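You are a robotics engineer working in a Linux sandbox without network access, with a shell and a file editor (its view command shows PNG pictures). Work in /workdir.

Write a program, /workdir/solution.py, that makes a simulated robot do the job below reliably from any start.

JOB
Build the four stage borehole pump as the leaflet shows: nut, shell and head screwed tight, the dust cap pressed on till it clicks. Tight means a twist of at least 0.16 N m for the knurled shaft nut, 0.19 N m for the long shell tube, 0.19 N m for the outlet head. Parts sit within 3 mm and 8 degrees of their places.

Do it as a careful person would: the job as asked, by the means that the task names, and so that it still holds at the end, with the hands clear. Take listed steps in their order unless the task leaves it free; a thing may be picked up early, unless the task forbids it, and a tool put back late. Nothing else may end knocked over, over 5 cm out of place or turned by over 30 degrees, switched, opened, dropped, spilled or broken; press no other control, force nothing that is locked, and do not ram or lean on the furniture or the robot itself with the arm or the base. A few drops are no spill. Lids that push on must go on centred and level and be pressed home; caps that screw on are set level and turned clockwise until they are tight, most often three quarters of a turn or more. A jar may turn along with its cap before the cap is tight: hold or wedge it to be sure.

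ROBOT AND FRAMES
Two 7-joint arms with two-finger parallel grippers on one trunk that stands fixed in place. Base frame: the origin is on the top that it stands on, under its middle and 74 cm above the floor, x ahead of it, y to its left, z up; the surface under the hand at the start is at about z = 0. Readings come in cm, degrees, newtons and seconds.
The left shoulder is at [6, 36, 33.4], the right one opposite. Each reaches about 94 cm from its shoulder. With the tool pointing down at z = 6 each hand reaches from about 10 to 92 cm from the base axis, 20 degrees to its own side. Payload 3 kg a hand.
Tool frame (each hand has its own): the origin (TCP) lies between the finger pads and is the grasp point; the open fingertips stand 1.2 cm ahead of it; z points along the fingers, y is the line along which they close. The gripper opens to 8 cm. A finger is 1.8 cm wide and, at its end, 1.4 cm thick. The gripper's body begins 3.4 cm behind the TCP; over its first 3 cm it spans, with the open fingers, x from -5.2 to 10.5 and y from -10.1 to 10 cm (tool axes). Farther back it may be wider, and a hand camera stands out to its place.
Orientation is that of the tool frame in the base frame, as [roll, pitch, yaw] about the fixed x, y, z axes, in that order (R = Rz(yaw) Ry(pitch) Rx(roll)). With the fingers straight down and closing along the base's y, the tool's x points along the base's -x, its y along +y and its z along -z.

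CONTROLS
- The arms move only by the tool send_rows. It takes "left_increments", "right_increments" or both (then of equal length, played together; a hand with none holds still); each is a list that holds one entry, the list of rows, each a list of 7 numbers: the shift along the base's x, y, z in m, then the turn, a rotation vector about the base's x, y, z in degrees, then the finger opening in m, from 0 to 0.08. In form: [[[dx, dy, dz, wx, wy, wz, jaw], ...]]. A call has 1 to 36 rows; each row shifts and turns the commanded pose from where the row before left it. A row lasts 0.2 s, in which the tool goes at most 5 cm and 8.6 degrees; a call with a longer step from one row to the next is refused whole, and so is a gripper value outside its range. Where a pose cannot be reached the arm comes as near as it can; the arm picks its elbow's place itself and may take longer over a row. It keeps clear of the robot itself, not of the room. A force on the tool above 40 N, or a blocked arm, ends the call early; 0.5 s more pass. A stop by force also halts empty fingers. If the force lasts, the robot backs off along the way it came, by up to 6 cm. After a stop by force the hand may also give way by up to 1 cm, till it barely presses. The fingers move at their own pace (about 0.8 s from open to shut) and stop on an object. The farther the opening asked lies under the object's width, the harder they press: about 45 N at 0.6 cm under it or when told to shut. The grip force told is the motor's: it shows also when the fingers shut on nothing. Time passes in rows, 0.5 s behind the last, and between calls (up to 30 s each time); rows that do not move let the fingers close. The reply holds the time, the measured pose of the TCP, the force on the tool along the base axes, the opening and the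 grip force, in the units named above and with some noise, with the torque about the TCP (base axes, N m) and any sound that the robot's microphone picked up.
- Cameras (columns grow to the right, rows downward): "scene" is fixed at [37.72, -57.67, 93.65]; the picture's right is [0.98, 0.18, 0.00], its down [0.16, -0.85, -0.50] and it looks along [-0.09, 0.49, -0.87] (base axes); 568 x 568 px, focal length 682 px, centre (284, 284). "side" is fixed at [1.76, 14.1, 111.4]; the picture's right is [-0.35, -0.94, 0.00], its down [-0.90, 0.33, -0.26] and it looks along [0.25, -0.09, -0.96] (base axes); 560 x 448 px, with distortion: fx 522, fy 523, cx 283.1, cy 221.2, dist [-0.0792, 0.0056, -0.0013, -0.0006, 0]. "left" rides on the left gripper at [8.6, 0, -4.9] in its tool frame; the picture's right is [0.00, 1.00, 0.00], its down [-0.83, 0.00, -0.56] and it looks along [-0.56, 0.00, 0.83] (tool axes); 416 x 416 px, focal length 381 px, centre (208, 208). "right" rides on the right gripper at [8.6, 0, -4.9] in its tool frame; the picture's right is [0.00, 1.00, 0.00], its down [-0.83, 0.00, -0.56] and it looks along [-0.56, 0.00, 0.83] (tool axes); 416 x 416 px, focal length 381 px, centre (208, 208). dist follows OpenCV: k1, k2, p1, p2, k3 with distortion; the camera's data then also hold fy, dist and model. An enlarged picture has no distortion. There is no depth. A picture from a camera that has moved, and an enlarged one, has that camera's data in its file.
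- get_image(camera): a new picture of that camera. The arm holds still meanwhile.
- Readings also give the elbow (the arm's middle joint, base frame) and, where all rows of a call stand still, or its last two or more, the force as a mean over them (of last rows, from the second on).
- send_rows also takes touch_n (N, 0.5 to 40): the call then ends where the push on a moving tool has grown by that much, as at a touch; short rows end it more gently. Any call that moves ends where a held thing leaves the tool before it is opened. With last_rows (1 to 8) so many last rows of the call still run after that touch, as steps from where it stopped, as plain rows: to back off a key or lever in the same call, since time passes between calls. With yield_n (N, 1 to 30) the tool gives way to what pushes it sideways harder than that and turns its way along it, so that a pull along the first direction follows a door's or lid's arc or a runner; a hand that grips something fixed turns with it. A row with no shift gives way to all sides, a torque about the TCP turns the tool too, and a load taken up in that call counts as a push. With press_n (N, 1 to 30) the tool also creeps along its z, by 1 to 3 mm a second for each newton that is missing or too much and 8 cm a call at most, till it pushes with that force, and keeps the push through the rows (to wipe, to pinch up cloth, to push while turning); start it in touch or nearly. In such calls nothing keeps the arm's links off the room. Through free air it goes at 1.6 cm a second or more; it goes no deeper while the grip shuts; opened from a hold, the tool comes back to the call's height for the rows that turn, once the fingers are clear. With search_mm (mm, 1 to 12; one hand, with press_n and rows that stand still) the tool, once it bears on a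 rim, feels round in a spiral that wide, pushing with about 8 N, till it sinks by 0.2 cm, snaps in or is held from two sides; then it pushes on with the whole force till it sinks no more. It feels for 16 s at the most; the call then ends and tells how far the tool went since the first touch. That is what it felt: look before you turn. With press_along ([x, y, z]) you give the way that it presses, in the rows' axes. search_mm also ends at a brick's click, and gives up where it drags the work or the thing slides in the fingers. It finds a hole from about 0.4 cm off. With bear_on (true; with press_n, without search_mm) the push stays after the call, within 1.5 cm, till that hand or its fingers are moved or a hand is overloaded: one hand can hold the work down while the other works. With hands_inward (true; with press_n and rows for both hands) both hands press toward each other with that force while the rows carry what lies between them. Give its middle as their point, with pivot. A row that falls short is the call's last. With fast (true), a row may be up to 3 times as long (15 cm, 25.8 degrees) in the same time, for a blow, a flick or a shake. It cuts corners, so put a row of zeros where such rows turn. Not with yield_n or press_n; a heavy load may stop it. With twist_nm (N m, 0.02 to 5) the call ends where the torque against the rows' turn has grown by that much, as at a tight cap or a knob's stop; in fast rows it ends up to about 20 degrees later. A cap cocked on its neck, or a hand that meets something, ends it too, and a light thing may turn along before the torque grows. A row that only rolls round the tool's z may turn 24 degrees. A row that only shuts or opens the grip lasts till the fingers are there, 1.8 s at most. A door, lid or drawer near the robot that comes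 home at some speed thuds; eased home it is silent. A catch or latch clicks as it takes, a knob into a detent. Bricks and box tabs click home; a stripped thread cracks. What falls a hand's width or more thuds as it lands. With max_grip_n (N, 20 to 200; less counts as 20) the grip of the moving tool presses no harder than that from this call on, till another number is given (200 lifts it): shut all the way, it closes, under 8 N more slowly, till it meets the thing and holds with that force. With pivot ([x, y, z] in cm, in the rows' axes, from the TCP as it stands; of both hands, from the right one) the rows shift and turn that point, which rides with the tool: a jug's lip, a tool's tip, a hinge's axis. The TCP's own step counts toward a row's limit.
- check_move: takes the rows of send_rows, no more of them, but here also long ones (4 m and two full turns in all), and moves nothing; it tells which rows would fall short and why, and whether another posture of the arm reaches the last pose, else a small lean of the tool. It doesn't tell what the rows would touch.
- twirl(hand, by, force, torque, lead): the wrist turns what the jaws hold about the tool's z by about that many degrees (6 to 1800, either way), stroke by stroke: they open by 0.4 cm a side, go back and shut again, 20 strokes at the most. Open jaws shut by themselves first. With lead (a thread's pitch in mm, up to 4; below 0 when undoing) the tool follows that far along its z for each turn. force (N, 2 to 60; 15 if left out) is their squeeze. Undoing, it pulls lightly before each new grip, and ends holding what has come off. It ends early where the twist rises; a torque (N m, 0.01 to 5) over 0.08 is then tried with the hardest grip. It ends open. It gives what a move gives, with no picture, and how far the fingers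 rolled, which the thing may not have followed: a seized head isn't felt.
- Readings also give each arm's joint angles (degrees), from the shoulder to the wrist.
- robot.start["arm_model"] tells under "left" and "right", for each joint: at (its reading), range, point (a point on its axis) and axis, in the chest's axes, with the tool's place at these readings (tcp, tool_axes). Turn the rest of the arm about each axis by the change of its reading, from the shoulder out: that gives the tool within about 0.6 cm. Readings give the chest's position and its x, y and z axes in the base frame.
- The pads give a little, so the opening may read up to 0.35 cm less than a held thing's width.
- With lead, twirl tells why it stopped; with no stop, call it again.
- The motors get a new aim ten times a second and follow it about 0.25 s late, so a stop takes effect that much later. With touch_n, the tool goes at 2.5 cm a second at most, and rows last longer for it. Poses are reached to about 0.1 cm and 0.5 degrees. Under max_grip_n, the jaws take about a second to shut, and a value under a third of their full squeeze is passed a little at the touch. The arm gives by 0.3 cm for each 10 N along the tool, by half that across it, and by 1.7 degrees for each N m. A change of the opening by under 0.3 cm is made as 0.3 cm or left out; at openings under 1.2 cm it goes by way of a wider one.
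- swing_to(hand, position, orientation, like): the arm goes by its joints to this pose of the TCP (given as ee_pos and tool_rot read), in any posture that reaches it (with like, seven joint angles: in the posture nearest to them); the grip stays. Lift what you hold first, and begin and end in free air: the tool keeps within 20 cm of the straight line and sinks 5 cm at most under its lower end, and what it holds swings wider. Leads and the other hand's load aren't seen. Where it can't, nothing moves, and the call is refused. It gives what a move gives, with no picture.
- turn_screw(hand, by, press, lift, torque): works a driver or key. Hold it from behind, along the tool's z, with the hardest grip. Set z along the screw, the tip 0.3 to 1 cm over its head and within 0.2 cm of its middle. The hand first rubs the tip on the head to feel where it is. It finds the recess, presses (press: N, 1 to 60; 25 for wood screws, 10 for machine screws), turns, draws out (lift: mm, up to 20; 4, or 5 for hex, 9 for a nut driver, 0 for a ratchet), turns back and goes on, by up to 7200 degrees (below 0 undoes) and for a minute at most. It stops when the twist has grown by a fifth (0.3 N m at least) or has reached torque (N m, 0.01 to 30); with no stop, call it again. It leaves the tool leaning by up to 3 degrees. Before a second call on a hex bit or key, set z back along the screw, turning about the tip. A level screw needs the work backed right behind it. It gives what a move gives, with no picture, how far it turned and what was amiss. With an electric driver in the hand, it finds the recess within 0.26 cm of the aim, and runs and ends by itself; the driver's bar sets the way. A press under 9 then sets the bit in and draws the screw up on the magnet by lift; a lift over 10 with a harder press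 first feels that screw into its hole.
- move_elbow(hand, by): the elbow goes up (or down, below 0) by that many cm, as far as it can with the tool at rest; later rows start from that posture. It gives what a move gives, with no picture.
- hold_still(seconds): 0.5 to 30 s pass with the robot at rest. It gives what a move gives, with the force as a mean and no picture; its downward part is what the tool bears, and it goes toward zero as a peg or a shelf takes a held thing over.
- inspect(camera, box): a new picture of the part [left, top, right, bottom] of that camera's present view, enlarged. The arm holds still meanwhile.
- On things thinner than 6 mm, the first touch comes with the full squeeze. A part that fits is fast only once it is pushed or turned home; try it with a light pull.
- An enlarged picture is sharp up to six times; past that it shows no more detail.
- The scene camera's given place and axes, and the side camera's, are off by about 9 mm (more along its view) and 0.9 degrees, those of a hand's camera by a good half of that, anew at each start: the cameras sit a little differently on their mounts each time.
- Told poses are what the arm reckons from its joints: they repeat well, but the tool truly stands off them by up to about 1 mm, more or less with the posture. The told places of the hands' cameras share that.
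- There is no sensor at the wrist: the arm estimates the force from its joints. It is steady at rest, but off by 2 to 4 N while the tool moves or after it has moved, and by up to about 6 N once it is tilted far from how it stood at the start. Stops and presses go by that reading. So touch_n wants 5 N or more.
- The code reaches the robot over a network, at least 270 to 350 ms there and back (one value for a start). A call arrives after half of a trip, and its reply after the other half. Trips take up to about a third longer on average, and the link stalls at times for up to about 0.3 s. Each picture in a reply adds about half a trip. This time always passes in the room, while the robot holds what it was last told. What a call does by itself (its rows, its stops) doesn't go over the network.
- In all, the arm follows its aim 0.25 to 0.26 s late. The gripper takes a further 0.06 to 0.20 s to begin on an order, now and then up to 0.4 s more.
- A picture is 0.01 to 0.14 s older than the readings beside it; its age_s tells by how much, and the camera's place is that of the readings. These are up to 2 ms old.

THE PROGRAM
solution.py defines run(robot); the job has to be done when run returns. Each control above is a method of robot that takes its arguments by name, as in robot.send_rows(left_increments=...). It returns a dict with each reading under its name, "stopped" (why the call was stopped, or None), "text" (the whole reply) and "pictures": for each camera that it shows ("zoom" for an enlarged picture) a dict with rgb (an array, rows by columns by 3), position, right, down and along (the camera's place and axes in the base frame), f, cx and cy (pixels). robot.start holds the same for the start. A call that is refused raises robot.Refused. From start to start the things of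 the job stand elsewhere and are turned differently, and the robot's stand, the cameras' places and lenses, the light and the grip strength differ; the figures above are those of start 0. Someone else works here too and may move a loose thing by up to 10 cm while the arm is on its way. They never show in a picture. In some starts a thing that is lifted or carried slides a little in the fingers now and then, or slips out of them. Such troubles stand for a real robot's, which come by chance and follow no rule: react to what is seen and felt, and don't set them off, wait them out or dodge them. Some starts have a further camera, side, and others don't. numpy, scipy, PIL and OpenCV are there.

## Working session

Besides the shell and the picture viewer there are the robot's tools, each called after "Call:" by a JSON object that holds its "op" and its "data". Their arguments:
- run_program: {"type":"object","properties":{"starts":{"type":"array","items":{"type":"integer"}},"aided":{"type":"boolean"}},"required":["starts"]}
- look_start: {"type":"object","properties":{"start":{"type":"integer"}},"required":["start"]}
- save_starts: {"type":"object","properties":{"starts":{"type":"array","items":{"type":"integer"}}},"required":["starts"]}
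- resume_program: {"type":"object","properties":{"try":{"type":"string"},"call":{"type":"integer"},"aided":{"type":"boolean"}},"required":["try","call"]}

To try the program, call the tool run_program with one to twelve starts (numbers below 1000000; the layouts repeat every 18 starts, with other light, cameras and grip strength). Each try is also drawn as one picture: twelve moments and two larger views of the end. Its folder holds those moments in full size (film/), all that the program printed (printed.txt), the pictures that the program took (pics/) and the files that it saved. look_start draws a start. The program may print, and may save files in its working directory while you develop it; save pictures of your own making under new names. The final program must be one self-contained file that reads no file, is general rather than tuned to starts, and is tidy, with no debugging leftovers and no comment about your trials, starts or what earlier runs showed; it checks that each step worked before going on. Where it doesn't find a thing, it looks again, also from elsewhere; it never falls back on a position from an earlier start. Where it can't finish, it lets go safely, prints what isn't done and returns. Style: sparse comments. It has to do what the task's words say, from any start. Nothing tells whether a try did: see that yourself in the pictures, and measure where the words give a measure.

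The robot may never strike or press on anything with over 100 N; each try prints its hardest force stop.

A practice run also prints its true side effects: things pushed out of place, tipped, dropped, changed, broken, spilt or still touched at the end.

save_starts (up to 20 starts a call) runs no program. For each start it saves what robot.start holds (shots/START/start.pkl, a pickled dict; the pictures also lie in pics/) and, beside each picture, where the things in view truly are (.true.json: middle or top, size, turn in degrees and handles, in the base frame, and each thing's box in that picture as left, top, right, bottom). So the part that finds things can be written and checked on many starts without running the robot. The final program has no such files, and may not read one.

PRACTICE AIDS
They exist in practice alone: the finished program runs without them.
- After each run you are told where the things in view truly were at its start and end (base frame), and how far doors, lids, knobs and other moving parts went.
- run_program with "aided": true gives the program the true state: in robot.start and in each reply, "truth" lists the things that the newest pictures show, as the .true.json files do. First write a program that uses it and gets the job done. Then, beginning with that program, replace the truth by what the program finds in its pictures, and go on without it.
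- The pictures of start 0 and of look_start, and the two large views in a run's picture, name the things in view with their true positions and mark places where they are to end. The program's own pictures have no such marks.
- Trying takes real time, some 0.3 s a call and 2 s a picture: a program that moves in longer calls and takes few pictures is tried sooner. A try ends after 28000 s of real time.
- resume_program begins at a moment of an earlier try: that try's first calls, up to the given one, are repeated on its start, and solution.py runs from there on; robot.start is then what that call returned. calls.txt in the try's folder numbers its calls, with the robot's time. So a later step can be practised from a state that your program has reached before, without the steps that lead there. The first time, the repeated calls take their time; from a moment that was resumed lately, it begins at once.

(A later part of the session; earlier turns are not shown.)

```bash
cd /workdir && cat src/g_find.py src/h_eyes.py
```

```text
# ---------------------------------------------------------------- finding things

# Bounds of red and of blue against green, and the radius and height at which a part shows its colour.
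GREY, BRASS = ((-0.055, 0.08), (-0.14, 0.055)), ((0.0, 0.3), (-0.3, -0.06))
FACES = {'sleeve': (BRASS, 1.0, 1.4), 'bowl': (GREY, 1.6, 0.5), 'impeller': (GREY, 1.35, 0.6), 'nut': (GREY, 0.85, 1.2),
         'tube': (GREY, 2.63, TUBE_LENGTH), 'bearing': (BRASS, 1.7, 0.5), 'head': (BRASS, 1.8, 4.2),
         'diffuser': (((-1, -0.045), (0.05, 1)), 1.6, 0.75), 'valve': (((-1, -0.07), (-1, -0.03)), 0.3, 4.19),
         'cap': (((0.12, 2), (-0.07, 0.1)), 1.0, 2.07)}
NEEDED = dict.fromkeys(SHAPES, 1) | {'bowl': 4, 'impeller': 4, 'diffuser': 4}


def sight(picture, shape, pose, *covers):
    """pose(x) is the shape's pose in the base frame."""
    return Sight(picture, shape, lambda x: picture.relative(*pose(x)), covers)


def locate(thing, picture, spins=(0,)):
    """Fits a thing on the bench to a picture; returns it so placed, with how well the picture bears it out."""
    def pose(x):
        R = turn([0, 0, x[3]]) @ thing.R
        return x[:3] - R[:, 2] * thing.shape.height / 2, R

    edges, reaches = sight(picture, thing.shape, pose), (0.4, 0.25, 0.15, 0.08, 0.04, 0.03)
    middles = [thing.middle() + slide * thing.R[:, 2] for slide in ((-1, 0, 1) if thing.kind == 'tube' and thing.tilt() > 45 else (0,))]
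    x, support = max((fit([edges], [*middle, spin], [1, 1, 0.03, 20], reaches) for middle in middles for spin in spins),
                     key=lambda result: result[1])
    return Thing(thing.kind, *pose(x)), support


def tinted(kind, face, picture):
    bench = np.median(picture.tone[::4, ::4], (0, 1))
    if kind == 'impeller' and face[1] < 1.1 * bench[1] or kind == 'bowl' and face[1] > 1.35 * bench[1]:
        return False
    return all(low < value < high for value, (low, high) in zip((face[::2] - face[1]) / (face[1] + bench[1]), FACES[kind][0]))


def coloured(thing, picture):
    """Whether a picture has the colour of an upright part where that stands, and the bench round it."""
    def colour(radius, z):
        return np.median(picture.sample(picture.project(thing.p + [radius * heading(a) + z * UP for a in range(0, 360, 15)])), 0)

    def like_bench(rgb):
        return np.log(rgb[2] / rgb[0] * bench[0] / bench[2]) < 0.22

    _, radius, z = FACES[thing.kind]
    face, bench = colour(radius, z), np.median(picture.tone[::4, ::4], (0, 1))
    if thing.kind == 'sleeve':
        return like_bench(face)
    if thing.kind in ('nut', 'impeller') and not like_bench(colour(thing.shape.radius + 0.35, z)):
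        return False
    return tinted(thing.kind, face, picture)


def plausible(thing, picture):
    """Whether a part in any pose has its colour in a picture; steel mirrors what is round it."""
    face = np.median(picture.sample(picture.project(thing.p + thing.shape.body @ thing.R.T)), 0)
    return thing.kind in ('sleeve', 'tube', 'nut') or tinted(thing.kind, face, picture)


class Plan:
    """A picture redrawn as a map of the bench, in which outlines are voted for."""

    def __init__(self, picture, scale=6, half=36):
        self.picture, self.scale = picture, scale
        steps = np.arange(-half * scale, half * scale) / scale
        self.places = picture.ground(picture.centre, 0) + np.stack(np.meshgrid(steps, steps, [0], indexing='ij'), -1)[:, :, 0]
        pixels = picture.project(self.places)
        fingers = picture.behind_fingers((self.places[::4, ::4].reshape(-1, 3) - picture.p) @ picture.R).reshape(len(steps) // 4, -1)
        tone = np.log(picture.sample(pixels))
        shown = picture.inside(pixels) & ~ndimage.binary_dilation(fingers, iterations=2).repeat(4, 0).repeat(4, 1)
        dx, dy = np.gradient(tone, axis=(0, 1))
        # Edge directions as doubled angles, so that both senses of a contrast add up.
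        self.edges = np.dstack([dot(dx, dx) - dot(dy, dy), 2 * dot(dx, dy)]) * (shown / (dot(dx, dx) + dot(dy, dy) + 0.08 ** 2))[..., None]
        coolness = tone[..., 2] - tone[..., 0]
        self.grey = np.clip((coolness - np.median(coolness[shown]) - 0.08) / 0.15, 0, 1) * shown

    def votes(self, image, z, kernel):
        """Correlates a kernel with the map as it is for things at a height."""
        eye = self.picture.p
        grow, below = eye[2] / (eye[2] - z), (eye - self.places[0, 0])[:2] * self.scale
        warp = np.array([[grow, 0, below[1] * (1 - grow)], [0, grow, below[0] * (1 - grow)]])
        layers = np.atleast_3d(cv2.warpAffine(image, warp, image.shape[:2], flags=cv2.INTER_LINEAR | cv2.WARP_INVERSE_MAP))
        return sum(cv2.filter2D(layers[..., i].astype(np.float32), -1, part.astype(np.float32), borderType=cv2.BORDER_CONSTANT)
                   for i, part in enumerate(np.moveaxis(np.atleast_3d(kernel), -1, 0)))

    def outline(self, z, distance):
        """Votes for the outline that a signed distance, given on a grid, describes."""
        dx, dy = np.gradient(distance * self.scale)
        weight = np.exp(-0.5 * (distance / 0.13) ** 2)
        return self.votes(self.edges, z, np.dstack([dx * dx - dy * dy, 2 * dx * dy]) * (weight / weight.sum())[..., None])

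    def grid(self, half):
        steps = np.arange(-int(half * self.scale), int(half * self.scale) + 1) / self.scale
        return np.meshgrid(steps, steps, indexing='ij')

    def peaks(self, score, least):
        found = np.argwhere((score == ndimage.maximum_filter(score, 2 * self.scale)) & (score > least))
        found = [tuple(i) for i in found if self.picture.inside(self.picture.project(self.places[tuple(i)]), 12)]
        return sorted(found, key=lambda i: -score[i])

    def standing(self, kind):
        """Places where a part seems to stand."""
        shape = SHAPES[kind]
        spots = np.column_stack([shape.rims[:, 0], 0 * shape.rims[:, 0], shape.rims[:, 1]])
        rims = shape.rims[~shape.blocks(spots, 30 * UP)]
        score = np.mean([self.outline(z, np.hypot(*self.grid(r + 0.6)) - r) for r, z in rims], 0)
        return [(self.places[i], score[i]) for i in self.peaks(score, 0.25)]

    def slabs(self, length, width, z, bearings):
        """Places and bearings at which a grey oblong seems to lie."""
        x, y = self.grid(np.hypot(length, width) / 2 + 2)
        scores = []
        for c, s, _ in map(heading, bearings):
            distance = np.maximum(np.abs(c * x + s * y) - length / 2, np.abs(c * y - s * x) - width / 2)
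            inner, outer = (distance < -0.3) & (distance > -2.2), (distance > 0.3) & (distance < 1.8)
            scores.append(self.votes(self.grey, z, inner / inner.sum() - outer / outer.sum()) + self.outline(z, distance))
        score, best = np.max(scores, 0), np.argmax(scores, 0)
        return [(self.places[i], bearings[best[i]], score[i]) for i in self.peaks(score, 0.35)]

    def cells(self, points):
        eye = self.picture.p
        return (eye + (points - eye) * eye[2] / (eye[2] - points[..., 2:]) - self.places[0, 0])[..., :2] * self.scale

    def blank(self, shape, p, R):
        """Wipes out a thing that is accounted for."""
        points = [p + R @ ((r + 0.35) * heading(a) + z * UP) for r, z in shape.rims for a in range(0, 360, 20)]
        hull = cv2.convexHull(np.round(self.cells(np.array(points))[:, ::-1]).astype(np.int32))
        self.edges[cv2.fillConvexPoly(np.zeros(self.grey.shape, np.uint8), hull, 1) > 0] = 0

    def sweep(self, kind, tilts, places, reach):
        """For each way that a part may rest, where within reach of each place its edges fit best, as (score, thing)."""
        size = int(self.scale * (1.6 * np.hypot(SHAPES[kind].radius, SHAPES[kind].height / 2) + 0.5))
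        border = size + int(reach * self.scale)
        edges = cv2.GaussianBlur(self.edges.astype(np.float32), (0, 0), 0.7)
        step = 10 if kind == 'tube' else 20
        poses = [(tilt, bearing) for tilt in tilts for bearing in range(0, 360, step if tilt % 180 else 360)]
        found = []
        for place, (tilt, bearing) in itertools.product(places, poses):
            thing = resting(kind, place, tilt, bearing)
            points, ways = thing.shape.edges((self.picture.p - thing.p) @ thing.R, 0.3)
            at, ahead = (self.cells(thing.p + (points + lead * ways) @ thing.R.T) for lead in (0, 0.01))
            x, y = unit(ahead - at).T
            middle = np.round(self.cells(thing.middle())).astype(int)
            kernel = np.zeros((2 * size + 1, 2 * size + 1, 2), np.float32)
            np.add.at(kernel, tuple(np.clip(np.round(at - middle).astype(int) + size, 0, 2 * size).T), np.stack([y * y - x * x, -2 * x * y], -1))
            patch = cv2.warpAffine(edges, np.float32([[1, 0, border - middle[1]], [0, 1, border - middle[0]]]), (2 * border + 1,) * 2)
            score = cv2.matchTemplate(patch, kernel, cv2.TM_CCORR) / len(at)
            shift = np.array(np.unravel_index(np.argmax(score), score.shape)) - (border - size)
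            thing.p[:2] += shift / self.scale * (1 - thing.middle()[2] / self.picture.p[2])
            found.append((score.max(), thing))
        return sorted(found, key=lambda f: -f[0])


def find_base(pictures):
    """The place and turn of the pump's square plate, or None."""
    found = []
    for picture in pictures:
        for place, bearing, score in Plan(picture).slabs(11, 11, 0.7, range(-45, 45, 6))[:2]:
            edges = sight(picture, pump_shape(), lambda x: (x[:3], turn([0, 0, x[3]])))
            x, support = fit([edges], [*place, bearing], [1, 1, 0.01, 5], (0.5, 0.35, 0.25, 0.15, 0.08, 0.04))
            red, green, _ = np.median(picture.sample(picture.project(place + [4.5 * heading(a) for a in range(0, 360, 20)])), 0)
            if score > 0.85 and support > 0.3 and red < 0.97 * green:
                found.append((score + support, x))
    return max(found, key=lambda f: f[0])[1] if found else None


def find_things(picture, room, kinds):
    """What a picture shows of these kinds, as (mark, thing)."""
    plan, guesses = Plan(picture), []
    for kind in kinds:
        standing = [(Thing(kind, place), score - 0.15 * (kind == 'tube')) for place, score in plan.standing(kind)]
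        guesses += [guess for guess in standing if coloured(guess[0], picture)]
        if kind == 'tube':
            slabs = plan.slabs(TUBE_LENGTH, 5.48, 2.74, range(0, 180, 6))
            guesses += [(resting(kind, place, 90, bearing), score - 0.6) for place, bearing, score in slabs]
    fits = [(score, *locate(guess, picture)) for guess, score in guesses if score > 0.3 and room.shows(picture, guess)
            and room.off_plate(guess) > 0.5]
    return [(score + support, thing) for score, thing, support in fits if score + support > 0.8]


def find_strays(picture, room, kind, known):
    """Where a picture seems to show a part in any pose, the likeliest first; known are (shape, p, R) of other things."""
    plan = Plan(picture)
    for body in known:
        plan.blank(*body)
    tiles = [place for place in plan.places[36::60, 36::60].reshape(-1, 3) if picture.inside(picture.project(place), -30)]
    strays = []
    for score, guess in plan.sweep(kind, (0, *WAISTS[kind][2:]), tiles, 5.5):
        if score > 0.15 and not any(guess.overlaps(other) for _, other in strays) and room.shows(picture, guess) and plausible(guess, picture):
            strays.append((score, guess))
    return strays


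def posed(kind, pictures, place, covers):
    """The pose of a part near a place that close pictures bear out best, with how well they do."""
    shape, tilts = SHAPES[kind], (0, 22, *WAISTS[kind][2:], *([158] if 180 in WAISTS[kind] else []))
    guesses = []
    for picture in pictures:
        ranked = Plan(picture, 10, 14).sweep(kind, tilts, [place], 3)
        guesses += [next(thing for _, thing in ranked if abs(thing.tilt() - tilt) < 1) for tilt in tilts] + [thing for _, thing in ranked[1:3]]

    def refined(guess):
        def pose(x):
            R = turn(x[3:]) @ guess.R
            return guess.middle() + x[:3] - R[:, 2] * shape.height / 2, R

        x, support = fit([sight(picture, shape, pose, *covers) for picture in pictures], np.zeros(6), [1, 1, 0.5, 15, 15, 15],
                         (0.35, 0.2, 0.12, 0.07, 0.04, 0.03))
        return Thing(kind, *pose(x)), support

    fits = [refined(guess) for guess in guesses]
    print('   poses', sorted({(round(s, 2), round(t.tilt())) for t, s in fits})[::-1][:7])  # dev
    return max(fits, key=lambda result: result[1])


def sort_out(found, needed):
    """The things that explain the sightings best, one to a place and no more of a kind than are needed."""
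    places = []
    for mark, thing in sorted(found, key=lambda f: -f[0]):
        place = next((place for place in places if next(iter(place.values()))[1].overlaps(thing)), None)
        if place is None:
            places.append(place := {})
        place.setdefault(thing.kind, (mark, thing))
    slots = [kind for kind, count in needed.items() for _ in range(count)]
    marks = np.array([[place[kind][0] - 0.5 if kind in place else 0 for kind in slots] for place in places]).reshape(-1, len(slots))
    return [places[i][slots[j]][1] for i, j in zip(*linear_sum_assignment(-marks)) if marks[i, j] > 0]


# ---------------------------------------------------------------- looking

SURVEY = [('right', 42, -14), ('right', 44, -42), ('right', 16, -44), ('right', 10, -14), ('right', 12, 14),
          ('left', 42, 14), ('left', 44, 42), ('left', 22, 42)]
SECOND_LOOK = [('left', 32, 46), ('left', 54, 32), ('left', 28, 24), ('left', 8, 22), ('left', 46, 2), ('right', 26, 0),
               ('right', 6, -22), ('right', 28, -28), ('right', 54, -30), ('right', 30, -50)]


def view_pose(target, bearing, elevation, distance):
    """The tool pose whose camera looks at the target."""
    R = downward(bearing, elevation - 55.8)
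    return target - R @ (CAMERA_AT + distance * CAMERA_AXES[:, 2]), R


class Eyes(Body):
    def __init__(self, robot):
        super().__init__(robot)
        self.mount = {hand: np.zeros(6) for hand in HANDS}
        self.base = {}
        self.base_yaw, self.phase = 0.0, None
        self.hand, self.held = 'right', None
        self.fitted, self.pump = [], pump_shape()

    def use(self, hand):
        self.park(HANDS[hand == 'left'])
        self.hand = hand

    def snap(self, hand, around=None, half=None):
        """A picture from a hand's camera, enlarged round a point if one is given."""
        self.call('hold_still', seconds=0.5)
        p, R = self.pose(hand)
        if around is None:
            reply = self.robot.get_image(camera=hand)
        else:
            seen = (around - p - R @ CAMERA_AT) @ R @ CAMERA_AXES
            size = np.clip(CAMERA_F * half / seen[2], 36, CAMERA_MIDDLE)
            u, v = np.clip(CAMERA_MIDDLE + CAMERA_F * seen[:2] / seen[2], size, 2 * CAMERA_MIDDLE - size)
            reply = self.robot.inspect(camera=hand, box=[int(c) for c in (u - size, v - size, u + size, v + size)])
        picture = Picture(next(iter(reply['pictures'].values())), self.mount[hand], self.width(hand))
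        picture.hand, picture.drift = hand, p - picture.tool[0]
        other = HANDS[hand == 'left']
        picture.arms = np.vstack([self.arms[hand].shape(self.joints(hand))[2][:21], self.balls(other, self.joints(other))])
        return picture

    def vantage(self, hand, target, distance, elevations, bearings=range(0, 360, 30)):
        """Goes to the handiest pose from which the camera has a free view of the target."""
        arm, other = self.arms[hand], HANDS[hand == 'left']
        blockers = np.vstack([self.arms[other].shape(self.parked[other])[2], self.room.mast])
        best = None
        for (rank, elevation), bearing in itertools.product(enumerate(elevations), bearings):
            p, R = view_pose(target, bearing, elevation, distance)
            if best and 0.5 * rank > best[0] or self.room.hand_gap(placed(hand_balls(8), p, R)) < 1.5:
                continue
            q, cost = self.postures(hand, p, R, 1.0, alone=True)
            if len(q):
                ray = np.linspace(np.r_[p + R @ CAMERA_AT, 0], np.r_[target, 0], 12)[2:]
                free = min(ball_gaps(ray, np.vstack([blockers, arm.shape(q[0])[2][:21]])).min(), 6,
                           3 * self.room.fixed_gaps(ray[:-2]).min())
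                cost = cost[0] + 0.5 * rank + 0.3 * (6 - free) + np.abs(q[0] - self.joints(hand)).max() / 100
                if best is None or cost < best[0]:
                    best = cost, q[0]
        if best is None:
            raise Trouble(f'the {hand} camera has no view of {np.round(target)}')
        self.use(hand)
        self.travel(hand, best[1])

    def two_views(self, hand, target, distance, elevations, half):
        """Enlarged pictures of a place from two sides, or from one if the arm gets to no other."""
        self.vantage(hand, target, distance, elevations, range(0, 360, 20))
        pictures = [self.snap(hand, target, half)]
        try:
            self.vantage(hand, target, distance, elevations, yaw_of(self.pose(hand)[1]) + np.array([-110, -90, -70, 70, 90, 110]))
        except Trouble:
            return pictures
        return pictures + [self.snap(hand, target, half)]

    def calibrate(self, hand, base):
        """Finds how the camera sits on its hand, and where that hand has the pump's axis."""
        ahead = np.degrees(np.arctan2(*(base - self.arms[hand].shoulder)[1::-1]))
        outward = -np.sign(ahead)
        pictures = []
        self.use(hand)
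        for yaw, lean, height, back in ((90, 0, 3.5, 0), (0, 25, 16, 0), (-90, 0, 3.5, 0), (-20, -22, 3, 10)):
            R = downward(ahead + outward * yaw, lean)
            self.go(hand, base + (SHAFT_TOP + height) * UP - back * heading(yaw_of(R)), R)
            pictures.append(self.snap(hand, base + 9 * UP, 13))

        def sights(shape):
            return [Sight(picture, shape, lambda x, picture=picture: picture.relative(x[:3], turn([0, 0, x[3]]), x[4:]))
                    for picture in pictures]

        guess, leeway = np.r_[base[:2], 0, self.base_yaw, np.zeros(6)], np.array([1, 1, 0.01, 2, 1, 1, 1, 0.5, 0.5, 0.5])
        x, support = fit(sights(pump_shape()), guess, leeway, (0.7, 0.5, 0.35, 0.25, 0.15, 0.1, 0.06))
        if self.phase is None:
            phases = np.arange(0, 60, 3)
            marks = [fit(sights(Shape(SHAFT_OUTLINE, lines=hexagon(phase), core=0.45)), x, leeway / 100, [0.02])[1] for phase in phases]
            self.phase = phases[np.argmax(ndimage.gaussian_filter1d(marks, 1, mode='wrap'))]
            print('phase', self.phase, np.round(marks, 2))  # dev
        x, support = fit(sights(pump_shape((), self.phase)), x, leeway, (0.06, 0.04, 0.03), guess)
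        print('calibrated', hand, x.round(3), support)  # dev
        if support < 0.3:
            raise Trouble(f'the {hand} camera does not make out the pump base')
        self.base[hand], self.base_yaw, self.mount[hand] = x[:3], x[3], x[4:]

    def views(self, views):
        """Pictures of the bench from high up, of those places that the arms get to."""
        for hand, x, y in views:
            try:
                self.vantage(hand, np.array([x, y, 0.0]), 46, (85, 72, 60, 50))
            except Trouble:
                continue
            yield self.snap(hand)

    def missing(self):
        counts = Counter(NEEDED)
        counts.subtract([kind for kind, _ in self.fitted] + [thing.kind for thing in [*self.room.things, self.held] if thing])
        return +counts

    def sightings(self, pictures, kinds):
        """What the pictures show, in the usual poses, of parts that are not accounted for."""
        return [(mark, thing) for picture in pictures for mark, thing in find_things(picture, self.room, kinds)
                if not any(thing.overlaps(other) for other in self.room.things)]

    def bodies(self):
        return [(self.pump, self.base[self.hand], np.eye(3))] + [(thing.shape, thing.p, thing.R) for thing in self.room.things]

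    def study(self, guess):
        """Looks closely at where a part seems to be; returns it as it rests there, or None."""
        size = np.hypot(guess.shape.radius, guess.shape.height / 2)
        for hand in (self.hand, HANDS[self.hand == 'left']):
            try:
                pictures = self.two_views(hand, guess.middle(), 17 + 2 * size, (58, 70, 48, 85), size + 3)
                break
            except Trouble:
                continue
        else:
            return None
        covers = [body for body in self.bodies() if np.linalg.norm(body[1] - guess.middle()) < size + body[0].height + 3]
        thing, support = posed(guess.kind, pictures, guess.middle(), covers)
        middle = thing.middle()
        low = middle[2] - thing.shape.sag(thing.R)
        print('studied', thing.kind, middle.round(2), 'tilt', round(thing.tilt()), 'to', round(thing.bearing()), 'low', round(low, 2),  # dev
              round(support, 2), [plausible(thing, picture) for picture in pictures])  # dev
        known = any(np.linalg.norm(other.middle() - middle) < 0.8 for other in self.room.things if other.kind == thing.kind)
        if support < 0.4 or known or not -0.5 < low < 5 or not any(plausible(thing, picture) for picture in pictures):
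            return None
        if abs(thing.R[2, 2]) > 0.997:
            thing.R = tipped(thing.R, UP, np.sign(thing.R[2, 2]) * UP)
        thing.floor = max(low * (low > 0.3), 0.7 * (self.room.off_plate(thing) < 1.2))
        thing.p = middle - low * (low <= 0.3) * UP - thing.R[:, 2] * thing.shape.height / 2
        thing.studied = True
        return thing

    def search(self, kind, near=None):
        """Looks for a part that is missing, first round a place."""
        views, dismissed = SURVEY + SECOND_LOOK, []
        if near is not None:
            views = sorted(views, key=lambda view: np.hypot(view[1] - near[0], view[2] - near[1]))
            views = [(self.hand, *near[:2])] + views[:2] + [(HANDS[self.hand == 'left'], *near[:2])] + views[2:]
        for picture in self.views(views):
            guesses = sorted(self.sightings([picture], [kind]), key=lambda found: -found[0])[:2]
            strays = find_strays(picture, self.room, kind, self.bodies())
            print('strays', kind, [(round(s, 2), t.middle().round(1).tolist(), round(t.tilt())) for s, t in guesses + strays[:4]])  # dev
            for _, guess in guesses + strays[:2]:
                if not any(guess.overlaps(other) for other in dismissed):
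                    thing = self.study(guess)
                    if thing:
                        self.room.things.append(thing)
                        return
                    dismissed.append(guess)
        raise Trouble(f'a {kind} is nowhere to be seen')

    def look_again(self, thing):
        """Finds out where and how a part really rests."""
        self.room.things.remove(thing)
        seen = self.study(thing)
        if seen is None:
            return self.search(thing.kind, thing.middle())
        if seen.either_way and not seen.upright() and seen.R[:, 2] @ thing.R[:, 2] < 0:
            seen.swap_ends()
        seen.either_way, seen.failed = thing.either_way, thing.failed
        self.room.things.append(seen)

    def look_round(self):
        pictures = list(self.views(SURVEY))
        base = find_base(pictures)
        if base is None:
            base = find_base(list(self.views(SECOND_LOOK)))
        if base is None:
            raise Trouble('the pump base is nowhere to be seen')
        self.base_yaw = base[3]
        self.room.settle(base[:3], base[3])
        for hand in HANDS:
            self.calibrate(hand, base[:3])
        self.room.settle(self.base[self.hand], self.base_yaw)
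        for picture in pictures:
            picture.p, picture.R = picture.mounted(self.mount[picture.hand])
        self.room.things = sort_out(self.sightings(pictures, NEEDED), NEEDED)
        print('found', len(self.room.things), self.missing())  # dev
        while self.missing():
            self.search(next(iter(self.missing())))
```

```bash
cd /workdir && cat src/i_hands.py
```

```text
# ---------------------------------------------------------------- picking and placing

# Leans of the hand with what each costs. At 45 degrees the shaft passes the palm, so a part can be lowered far down it.
LEVEL = {0: 0.0}
STEEP = {0: 0.0, 20: 0.6, -20: 0.6, 32: 1.0, -27: 1.2, 45: 1.2, 50: 1.6, 55: 2.0}
DEEP = {45: 0.0, 50: 0.6, 55: 1.5}
BACKWARD = {-45: 0.0}
HOVER, LIFT = 8.0, 1.5


def grasp_pose(thing, yaw, lean):
    R = downward(yaw, lean)
    pad = R @ [-0.7 * np.clip(lean / 40, -1, 1), 0, 1.2] * [1, 1, 0]
    tip = 1.2 * abs(R[2, 2]) + 0.9 * abs(R[2, 0])
    if thing.upright():
        return thing.middle() * [1, 1, 0] - pad + (thing.p[2] + GRIPS[thing.kind][1] + tip - 0.3 * (lean < -40)) * UP, R
    waist = thing.p + WAISTS[thing.kind][1] * thing.R[:, 2]
    return waist + max(thing.floor + 0.2 + tip - waist[2], 0.1) * (UP - pad / tip), R


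def righting_grasps(thing):
    """Grasps of a part that is not upright, as (cost, yaw, lean); those cost least that let it be set down the straightest."""
    tilt = thing.tilt()
    low, high = (-60, 90) if thing.kind == 'tube' else (-32, 58)
    sides = itertools.product(range(0, 360, 10), (-1, 1)) if tilt > 175 else [(thing.bearing(), -1), (thing.bearing() + 180, 1)]
    for (yaw, sense), lean in itertools.product(sides, (-31, -27, -12, 0, 20, 35, 45, 50, 56)):
        after = lean + sense * tilt
        short = max(low - after, after - high, 0)
        if short < 125 and ball_gaps(placed(HAND_BALLS, *grasp_pose(thing, yaw, lean)), thing.balls()).min() > -0.2:
            yield short / 6 + abs(after) / 60 + 0.4 * (not -30 < lean < 48), yaw, lean


def opening_for(span):
    return min(span + 1.8, 8.0)


class Hands(Eyes):
    span = 0.0

    def approach(self, hand, q, thing, opening):
        """The posture at which a clear way to the grasp at q begins, or None."""
        arm = self.arms[hand]
        p, R, _ = arm.shape(q)
        rise = arm.follow(q, p + LIFT * UP, R)
        for steep in (0, 0.7, 3) if rise is not None else ():
            way = arm.follow(rise[-1], p + LIFT * UP + (HOVER - LIFT) * unit(steep * UP - R[:, 2]), R)
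            if way is not None and self.gaps(hand, way, thing, opening, True)[0].min() > 0.4:
                return way[-1]
        return None

    def best_grasp(self, thing, leans, limit=np.inf):
        """The handiest grasp under a limit of cost, as (cost, hand, yaw, lean, posture above it), or None."""
        best, opening = None, opening_for(thing.span())
        ways = [(extra, yaw, lean) for lean, extra in leans.items() for yaw in range(0, 360, 10)]
        for extra, yaw, lean in ways if thing.upright() else sorted(righting_grasps(thing)):
            p, R = grasp_pose(thing, yaw, lean)
            if extra > limit or self.room.hand_gap(placed(hand_balls(opening), p, R), thing) < 0.25:
                continue
            for hand in HANDS:
                if any(hand == h and lean == tilt and abs(wrap(yaw - turned)) < 20 for h, turned, tilt in thing.failed):
                    continue
                postures, costs = self.postures(hand, p, R, 0.25, skip=thing, opening=opening, alone=True)
                for q, cost in zip(postures[:6:2], costs[:6:2] + extra + 0.3 * (hand != self.hand)):
                    above = self.approach(hand, q, thing, opening) if cost < limit else None
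                    if above is not None:
                        best, limit = (cost, hand, yaw, lean, above), cost
        return best

    def choose(self, things, leans):
        """The handiest of the things with its grasp, or None."""
        best = None
        for thing in things:
            grasp = self.best_grasp(thing, leans, best[1][0] if best else np.inf)
            best = (thing, grasp) if grasp else best
            if thing.either_way and not thing.upright():
                thing.swap_ends()
                grasp = self.best_grasp(thing, leans, best[1][0] if best else np.inf)
                best = (thing, grasp) if grasp else best
                if not grasp:
                    thing.swap_ends()
        return best

    def reachable(self, hand, *places):
        shifts = np.diff([self.aim[hand][0], *places], axis=0) / 100
        rows = [[*shift.tolist(), 0, 0, 0, min(self.jaw[hand], 8) / 100] for shift in shifts]
        return 'fall short' not in self.robot.check_move(**{hand + '_increments': [rows]})['text']

    def holds(self):
        return abs(self.width(self.hand) + 0.2 - self.span) < 0.5 and self.last[self.hand + '_finger_force'] > 8

    def take(self, thing, grasp):
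        """One try at a grasp; tells whether the thing is in hand."""
        _, hand, yaw, lean, above = grasp
        print('==', thing.kind, thing.p.round(1), round(thing.tilt()), np.round(grasp[0], 2), hand, round(yaw), lean, above.round())  # dev
        thing.failed.append((hand, yaw, lean))
        self.span = thing.span()
        try:
            self.use(hand)
            self.grip(hand, opening_for(self.span))
            self.travel(hand, above)
        except Trouble:
            print('amiss: no way')  # dev
            return False
        picture = self.snap(hand, thing.middle(), np.hypot(thing.shape.radius, thing.shape.height / 2) + 1.5)
        seen, support = locate(thing, picture, range(0, 60, 12) if thing.kind == 'impeller' and thing.upright() else [0])
        print('located', thing.kind, seen.middle().round(2), (seen.middle() - thing.middle()).round(2), round(support, 2))  # dev
        if support < (0.27 if thing.studied or thing.kind == 'tube' else 0.5):
            print('amiss: unseen')  # dev
            self.look_again(thing)
            return False
        thing.p, thing.R = seen.p, seen.R
        if 4 <= thing.tilt() <= 175:
            yaw += wrap(thing.bearing() - yaw, 180)
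        p, R = grasp_pose(thing, yaw, lean)
        hover, goal = self.aim[hand][0], p + picture.drift
        if not self.reachable(hand, goal + LIFT * UP, goal):
            print('amiss: barred')  # dev
            return False
        if self.line(hand, goal + LIFT * UP, R, 1.0, touch_n=9) or self.line(hand, goal, R, 0.5, touch_n=9):
            print('amiss: blocked')  # dev
            self.line(hand, hover)
            return False
        self.trim(hand, goal, R)
        self.grip(hand, 0, max_grip_n=200)
        if self.holds():
            thing.failed.pop()
            self.rows(hand, [np.r_[LIFT / 3 * UP, 0, 0, 0]] * 3)
        if self.holds():
            self.line(hand, hover, step=1.5)
        if not self.holds():
            print('amiss: lost')  # dev
            self.grip(hand, opening_for(self.span))
            self.line(hand, hover)
            self.look_again(thing)
            return False
        self.room.things.remove(thing)
        thing.p, thing.R = (thing.p - p) @ R, R.T @ thing.R
        self.held, self.load[hand] = thing, thing.balls()
        return True

    def drag(self, thing):
        """Draws a part towards the open bench with the closed fingertips on its top."""
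        top = thing.posts()[0][3]
        start = thing.middle() * [1, 1, 0] + max(top - 1.2, thing.floor + 0.5) * UP

        def room(shift):
            balls = np.array([[*(start + t * shift)[:2], 3, thing.shape.radius] for t in np.linspace(0, 1, 7)])
            gaps = np.minimum.reduce([self.room.fixed_gaps(balls), self.room.stand_gaps(balls), self.room.loose_gaps(balls, thing) + 2])
            return min(gaps[-1], 7) + 4 * min(gaps.min() - min(gaps[0], 0), 0) - np.linalg.norm(start + shift - [34, 0, 0]) / 10

        shifts = sorted((8 * heading(bearing) for bearing in range(0, 360, 20)), key=room, reverse=True)[:4]
        for shift, lean, hand in itertools.product(shifts, (0, 20, -20, 35, -27, 45), (self.hand, HANDS[self.hand == 'left'])):
            for yaw in range(0, 360, 15):
                R = downward(yaw, lean)
                p = start - R @ [-0.7 * np.clip(lean / 40, -1, 1), 0, 1.2]
                if self.room.hand_gap(placed(hand_balls(0), p, R), thing) < 0.2:
                    continue
                for q in self.postures(hand, p, R, 0.2, skip=thing, opening=0, alone=True)[0][:1]:
                    way, above = self.arms[hand].follow(q, p + shift, R), self.approach(hand, q, thing, 0)
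                    if way is None or above is None or self.gaps(hand, way, thing, 0, True)[0].min() < 0.1:
                        continue
                    print('== drag', thing.kind, shift.round(1), hand, yaw, lean)  # dev
                    self.use(hand)
                    self.grip(hand, 0)
                    self.travel(hand, above)
                    self.line(hand, p + 2 * UP, R, 1.0, touch_n=9)
                    self.line(hand, p * [1, 1, 0] + (thing.floor + 1.7) * UP, R, 0.2, touch_n=6)
                    self.rows(hand, [np.zeros(6)] * 3 + [np.r_[shift / 24, 0, 0, 0]] * 24, press_n=7, press_along=[0, 0, -1])
                    self.line(hand, self.aim[hand][0] + 6 * UP)
                    self.grip(hand, 8)
                    thing.p, thing.failed = thing.p + shift, []
                    return self.look_again(thing)
        if not thing.failed:
            raise Trouble(f'no way to take the {thing.kind}')
        thing.failed = []

    def make_room(self, wanted):
        """Puts a neighbour aside that is in the way of the hand, or else draws the part out of its place."""
        things = self.room.things

        def apart(thing):
            return min(np.linalg.norm(thing.middle() - other.middle()) for other in wanted)

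        near = sorted((thing for thing in things if thing not in wanted and apart(thing) < 22), key=apart)[:6]
        for gone in [[thing] for thing in near] + [near[:count] for count in range(2, len(near) + 1)]:
            self.room.things = [thing for thing in things if thing not in gone]
            helps = self.choose(wanted, STEEP)
            self.room.things = things
            choice = helps and self.choose(gone, STEEP)
            if choice:
                print('== aside')  # dev
                if self.take(*choice):
                    self.set_down(avoid=helps[0].p)
                return
        self.drag(wanted[0])

    def fetch(self, kind, leans):
        """Takes an upright part at one of the leans; one that lies, or stands badly, is first stood elsewhere."""
        for _ in range(24):
            wanted = [thing for thing in self.room.things if thing.kind == kind]
            if not wanted:
                self.search(kind)
                continue
            choice = self.choose(wanted, leans)
            final = choice and choice[0].upright()
            choice = choice or self.choose(wanted, STEEP)
            if not choice:
                self.make_room(wanted)
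            elif self.take(*choice):
                if final:
                    return
                self.set_down()
        raise Trouble(f'could not take a {kind}')

    def in_hand(self, picture):
        """Refines how the held part sits between the fingers; tells whether that is known and near to what it was."""
        thing, (p, R) = self.held, picture.tool
        neck = np.clip(([0, 0, 0.5] - thing.p) @ thing.R[:, 2], 0, thing.shape.height)

        def seat(x):
            Q = turn([x[3], x[4], 0]) @ thing.R @ turn([0, 0, x[5]])
            return thing.p + neck * (thing.R - Q)[:, 2] + x[:3], Q

        edges = sight(picture, thing.shape, lambda x: (p + R @ seat(x)[0], R @ seat(x)[1]))
        reaches = (0.3, 0.2, 0.15, 0.1, 0.06, 0.04, 0.025, 0.02)
        x, support = fit([edges], np.zeros(6), [0.2, 0.05, 0.1, 0.4, 0.6, 8], reaches[2:])
        slid, better = max((fit([edges], [0, 0, 0, 0, tilt, 0], [0.5, 0.05, 0.5, 1, 8, 8], reaches)
                            for tilt in np.linspace(-18, 18, 5 + 2 * int(neck / 4))), key=lambda result: result[1])
        print('   tight', x.round(2), round(support, 2), 'loose', slid.round(2), round(better, 2))  # dev
        if better > support + 0.06:
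            x, support = slid, better
        print('in hand', thing.kind, x.round(2), round(support, 2))  # dev
        if support > 0.35:
            thing.p, thing.R = seat(x)
            self.load[self.hand] = thing.balls()
        return support > 0.35 and np.linalg.norm(x[:3]) < 0.7 and abs(x[4]) < 7

    def pose_for(self, foot, yaw):
        """The tool pose near a yaw that has the held part upright with its foot at a place."""
        thing = self.held
        R = tipped(downward(yaw), thing.R[:, 2], UP)
        if thing.kind == 'impeller':
            x, y, _ = R @ thing.R[:, 0]
            R = turn([0, 0, wrap(self.base_yaw + self.phase - np.degrees(np.arctan2(y, x)), 60)]) @ R
        return foot - R @ thing.p, R

    def way_to(self, pose, depth, at_pump):
        """The handiest yaw, and a posture from which the hand can be lowered by depth to pose(yaw), or None."""
        hand, best = self.hand, None
        arm = self.arms[hand]
        for yaw in range(0, 360, 20):
            p, R = pose(yaw)
            p = p + depth * UP
            postures, costs = self.postures(hand, p, R, 0.2)
            for q, cost in zip(postures[:6:2], costs[:6:2] + np.abs(postures[:6:2] - self.joints(hand)).max(1) / 150):
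                way = arm.follow(q, p - depth * UP, R) if best is None or cost < best[0] else None
                if way is not None and self.sweep_gap(way, at_pump) > (0.5 if at_pump else 0.2):
                    cost += strain(arm, way[-1]) / 2
                    best = (cost, yaw, q) if best is None or cost < best[0] else best
        return best and best[1:]

    def sweep_gap(self, way, at_pump):
        """Clearance of the arm without its load; at the pump the hand may come near to that."""
        pump, load = self.room.pump, self.load[self.hand]
        self.room.pump, self.load[self.hand] = [(*pump[0][:2], 0, 0)] if at_pump else pump, None
        gap = self.gaps(self.hand, way)[0].min()
        self.room.pump, self.load[self.hand] = pump, load
        return gap

    def carry(self, q):
        """Takes the held part to a posture; tells whether it is still in hand."""
        try:
            self.travel(self.hand, q)
        except Trouble:
            if self.holds():
                raise
        return self.holds()

    def let_go(self, opening):
        self.grip(self.hand, opening)
        self.held = self.load[self.hand] = None

    def give_up(self):
        """Opens and lifts a hand that has lost its part; returns where that happened."""
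        print('amiss: slipped out')  # dev
        self.let_go(opening_for(self.span))
        self.line(self.hand, self.aim[self.hand][0] + 5 * UP, touch_n=9)
        return self.pose(self.hand)[0]

    def free_spots(self, radius, avoid=None):
        """Free places of the bench, the handiest first."""
        spots = np.array([[x, y, 0.0] for x in range(22, 50, 4) for y in range(-44, 45, 4)])
        balls = np.column_stack([spots + 3 * UP, np.full(len(spots), radius)])
        free = np.minimum.reduce([self.room.loose_gaps(balls), self.room.fixed_gaps(balls) - 4, self.room.stand_gaps(balls) - 8])
        if avoid is not None:
            free = np.minimum(free, np.linalg.norm(spots - avoid, axis=1) - 20)
        handy = np.minimum(free, 8) - np.linalg.norm(spots - [38, 0.6 * self.arms[self.hand].shoulder[1], 0], axis=1) / 6
        return spots[[i for i in np.argsort(-handy) if free[i] > 2][:16]]

    def landing(self, tilt):
        """The hand's turn that brings the held part nearest to a tilt on the bench, the height of the part's middle, and the miss."""
        thing, balls = self.held, hand_balls(self.span)
        spare = np.where(np.arange(len(balls)) < len(HAND_BALLS), 0.45, 0.0)

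        def option(R):
            sag = thing.shape.sag(R @ thing.R)
            drop = max(((thing.middle() - balls[:, :3]) @ R[2] + balls[:, 3] + spare).max() - sag, 0)
            return R, sag + drop, abs(np.degrees(np.arccos(np.clip(R[2] @ thing.R[:, 2], -1, 1))) - tilt) + 25 * drop

        turns = [downward(0, lean) for lean in range(-60, 96)]
        turns += [tipped(R, thing.R[:, 2], UP) for R in turns if R[2] @ thing.R[:, 2] > 0.99]
        return min(map(option, turns), key=lambda option: option[2])

    def set_down(self, tilt=0, avoid=None):
        """Puts the held part on a free place of the bench, as near to a tilt as the hand allows."""
        hand, thing = self.hand, self.held

        def pose(yaw):
            turned = turn([0, 0, yaw]) @ R
            return spot + height * UP - turned @ thing.middle(), turned

        self.in_hand(self.snap(hand))
        R, height, miss = self.landing(tilt)
        for spot in self.free_spots(max(thing.shape.radius, thing.shape.height / 2 * (tilt + miss > 10)), avoid):
            way = self.way_to(pose, 5, False)
            if way:
                break
        else:
            raise Trouble(f'no place for the {thing.kind}')
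        if self.carry(way[1]):
            self.in_hand(self.snap(hand))
            R, height, miss = self.landing(tilt)
            p, R = pose(way[0])
            print('set down', thing.kind, spot, 'tilt', round(np.degrees(np.arccos(np.clip(R[2] @ thing.R[:, 2], -1, 1)))), 'miss', round(miss, 1))  # dev
            self.line(hand, p + 1.2 * UP, R, 1.0, touch_n=9)
        if not self.holds():
            return self.search(thing.kind, self.give_up())
        self.line(hand, p - 0.6 * (miss < 3) * UP, R, 0.2, touch_n=6)
        self.let_go(opening_for(self.span))
        self.line(hand, self.aim[hand][0] + 0.7 * UP)
        self.line(hand, p + 3 * UP - 6 * R[:, 2])
        thing.p, thing.R = p + R @ thing.p, R @ thing.R
        thing.failed, thing.studied, thing.floor = [], False, 0.0
        self.room.things.append(thing)
        if tilt:
            thing.swap_ends()
            thing.either_way = False
        if miss >= 3:
            self.look_again(thing)
```

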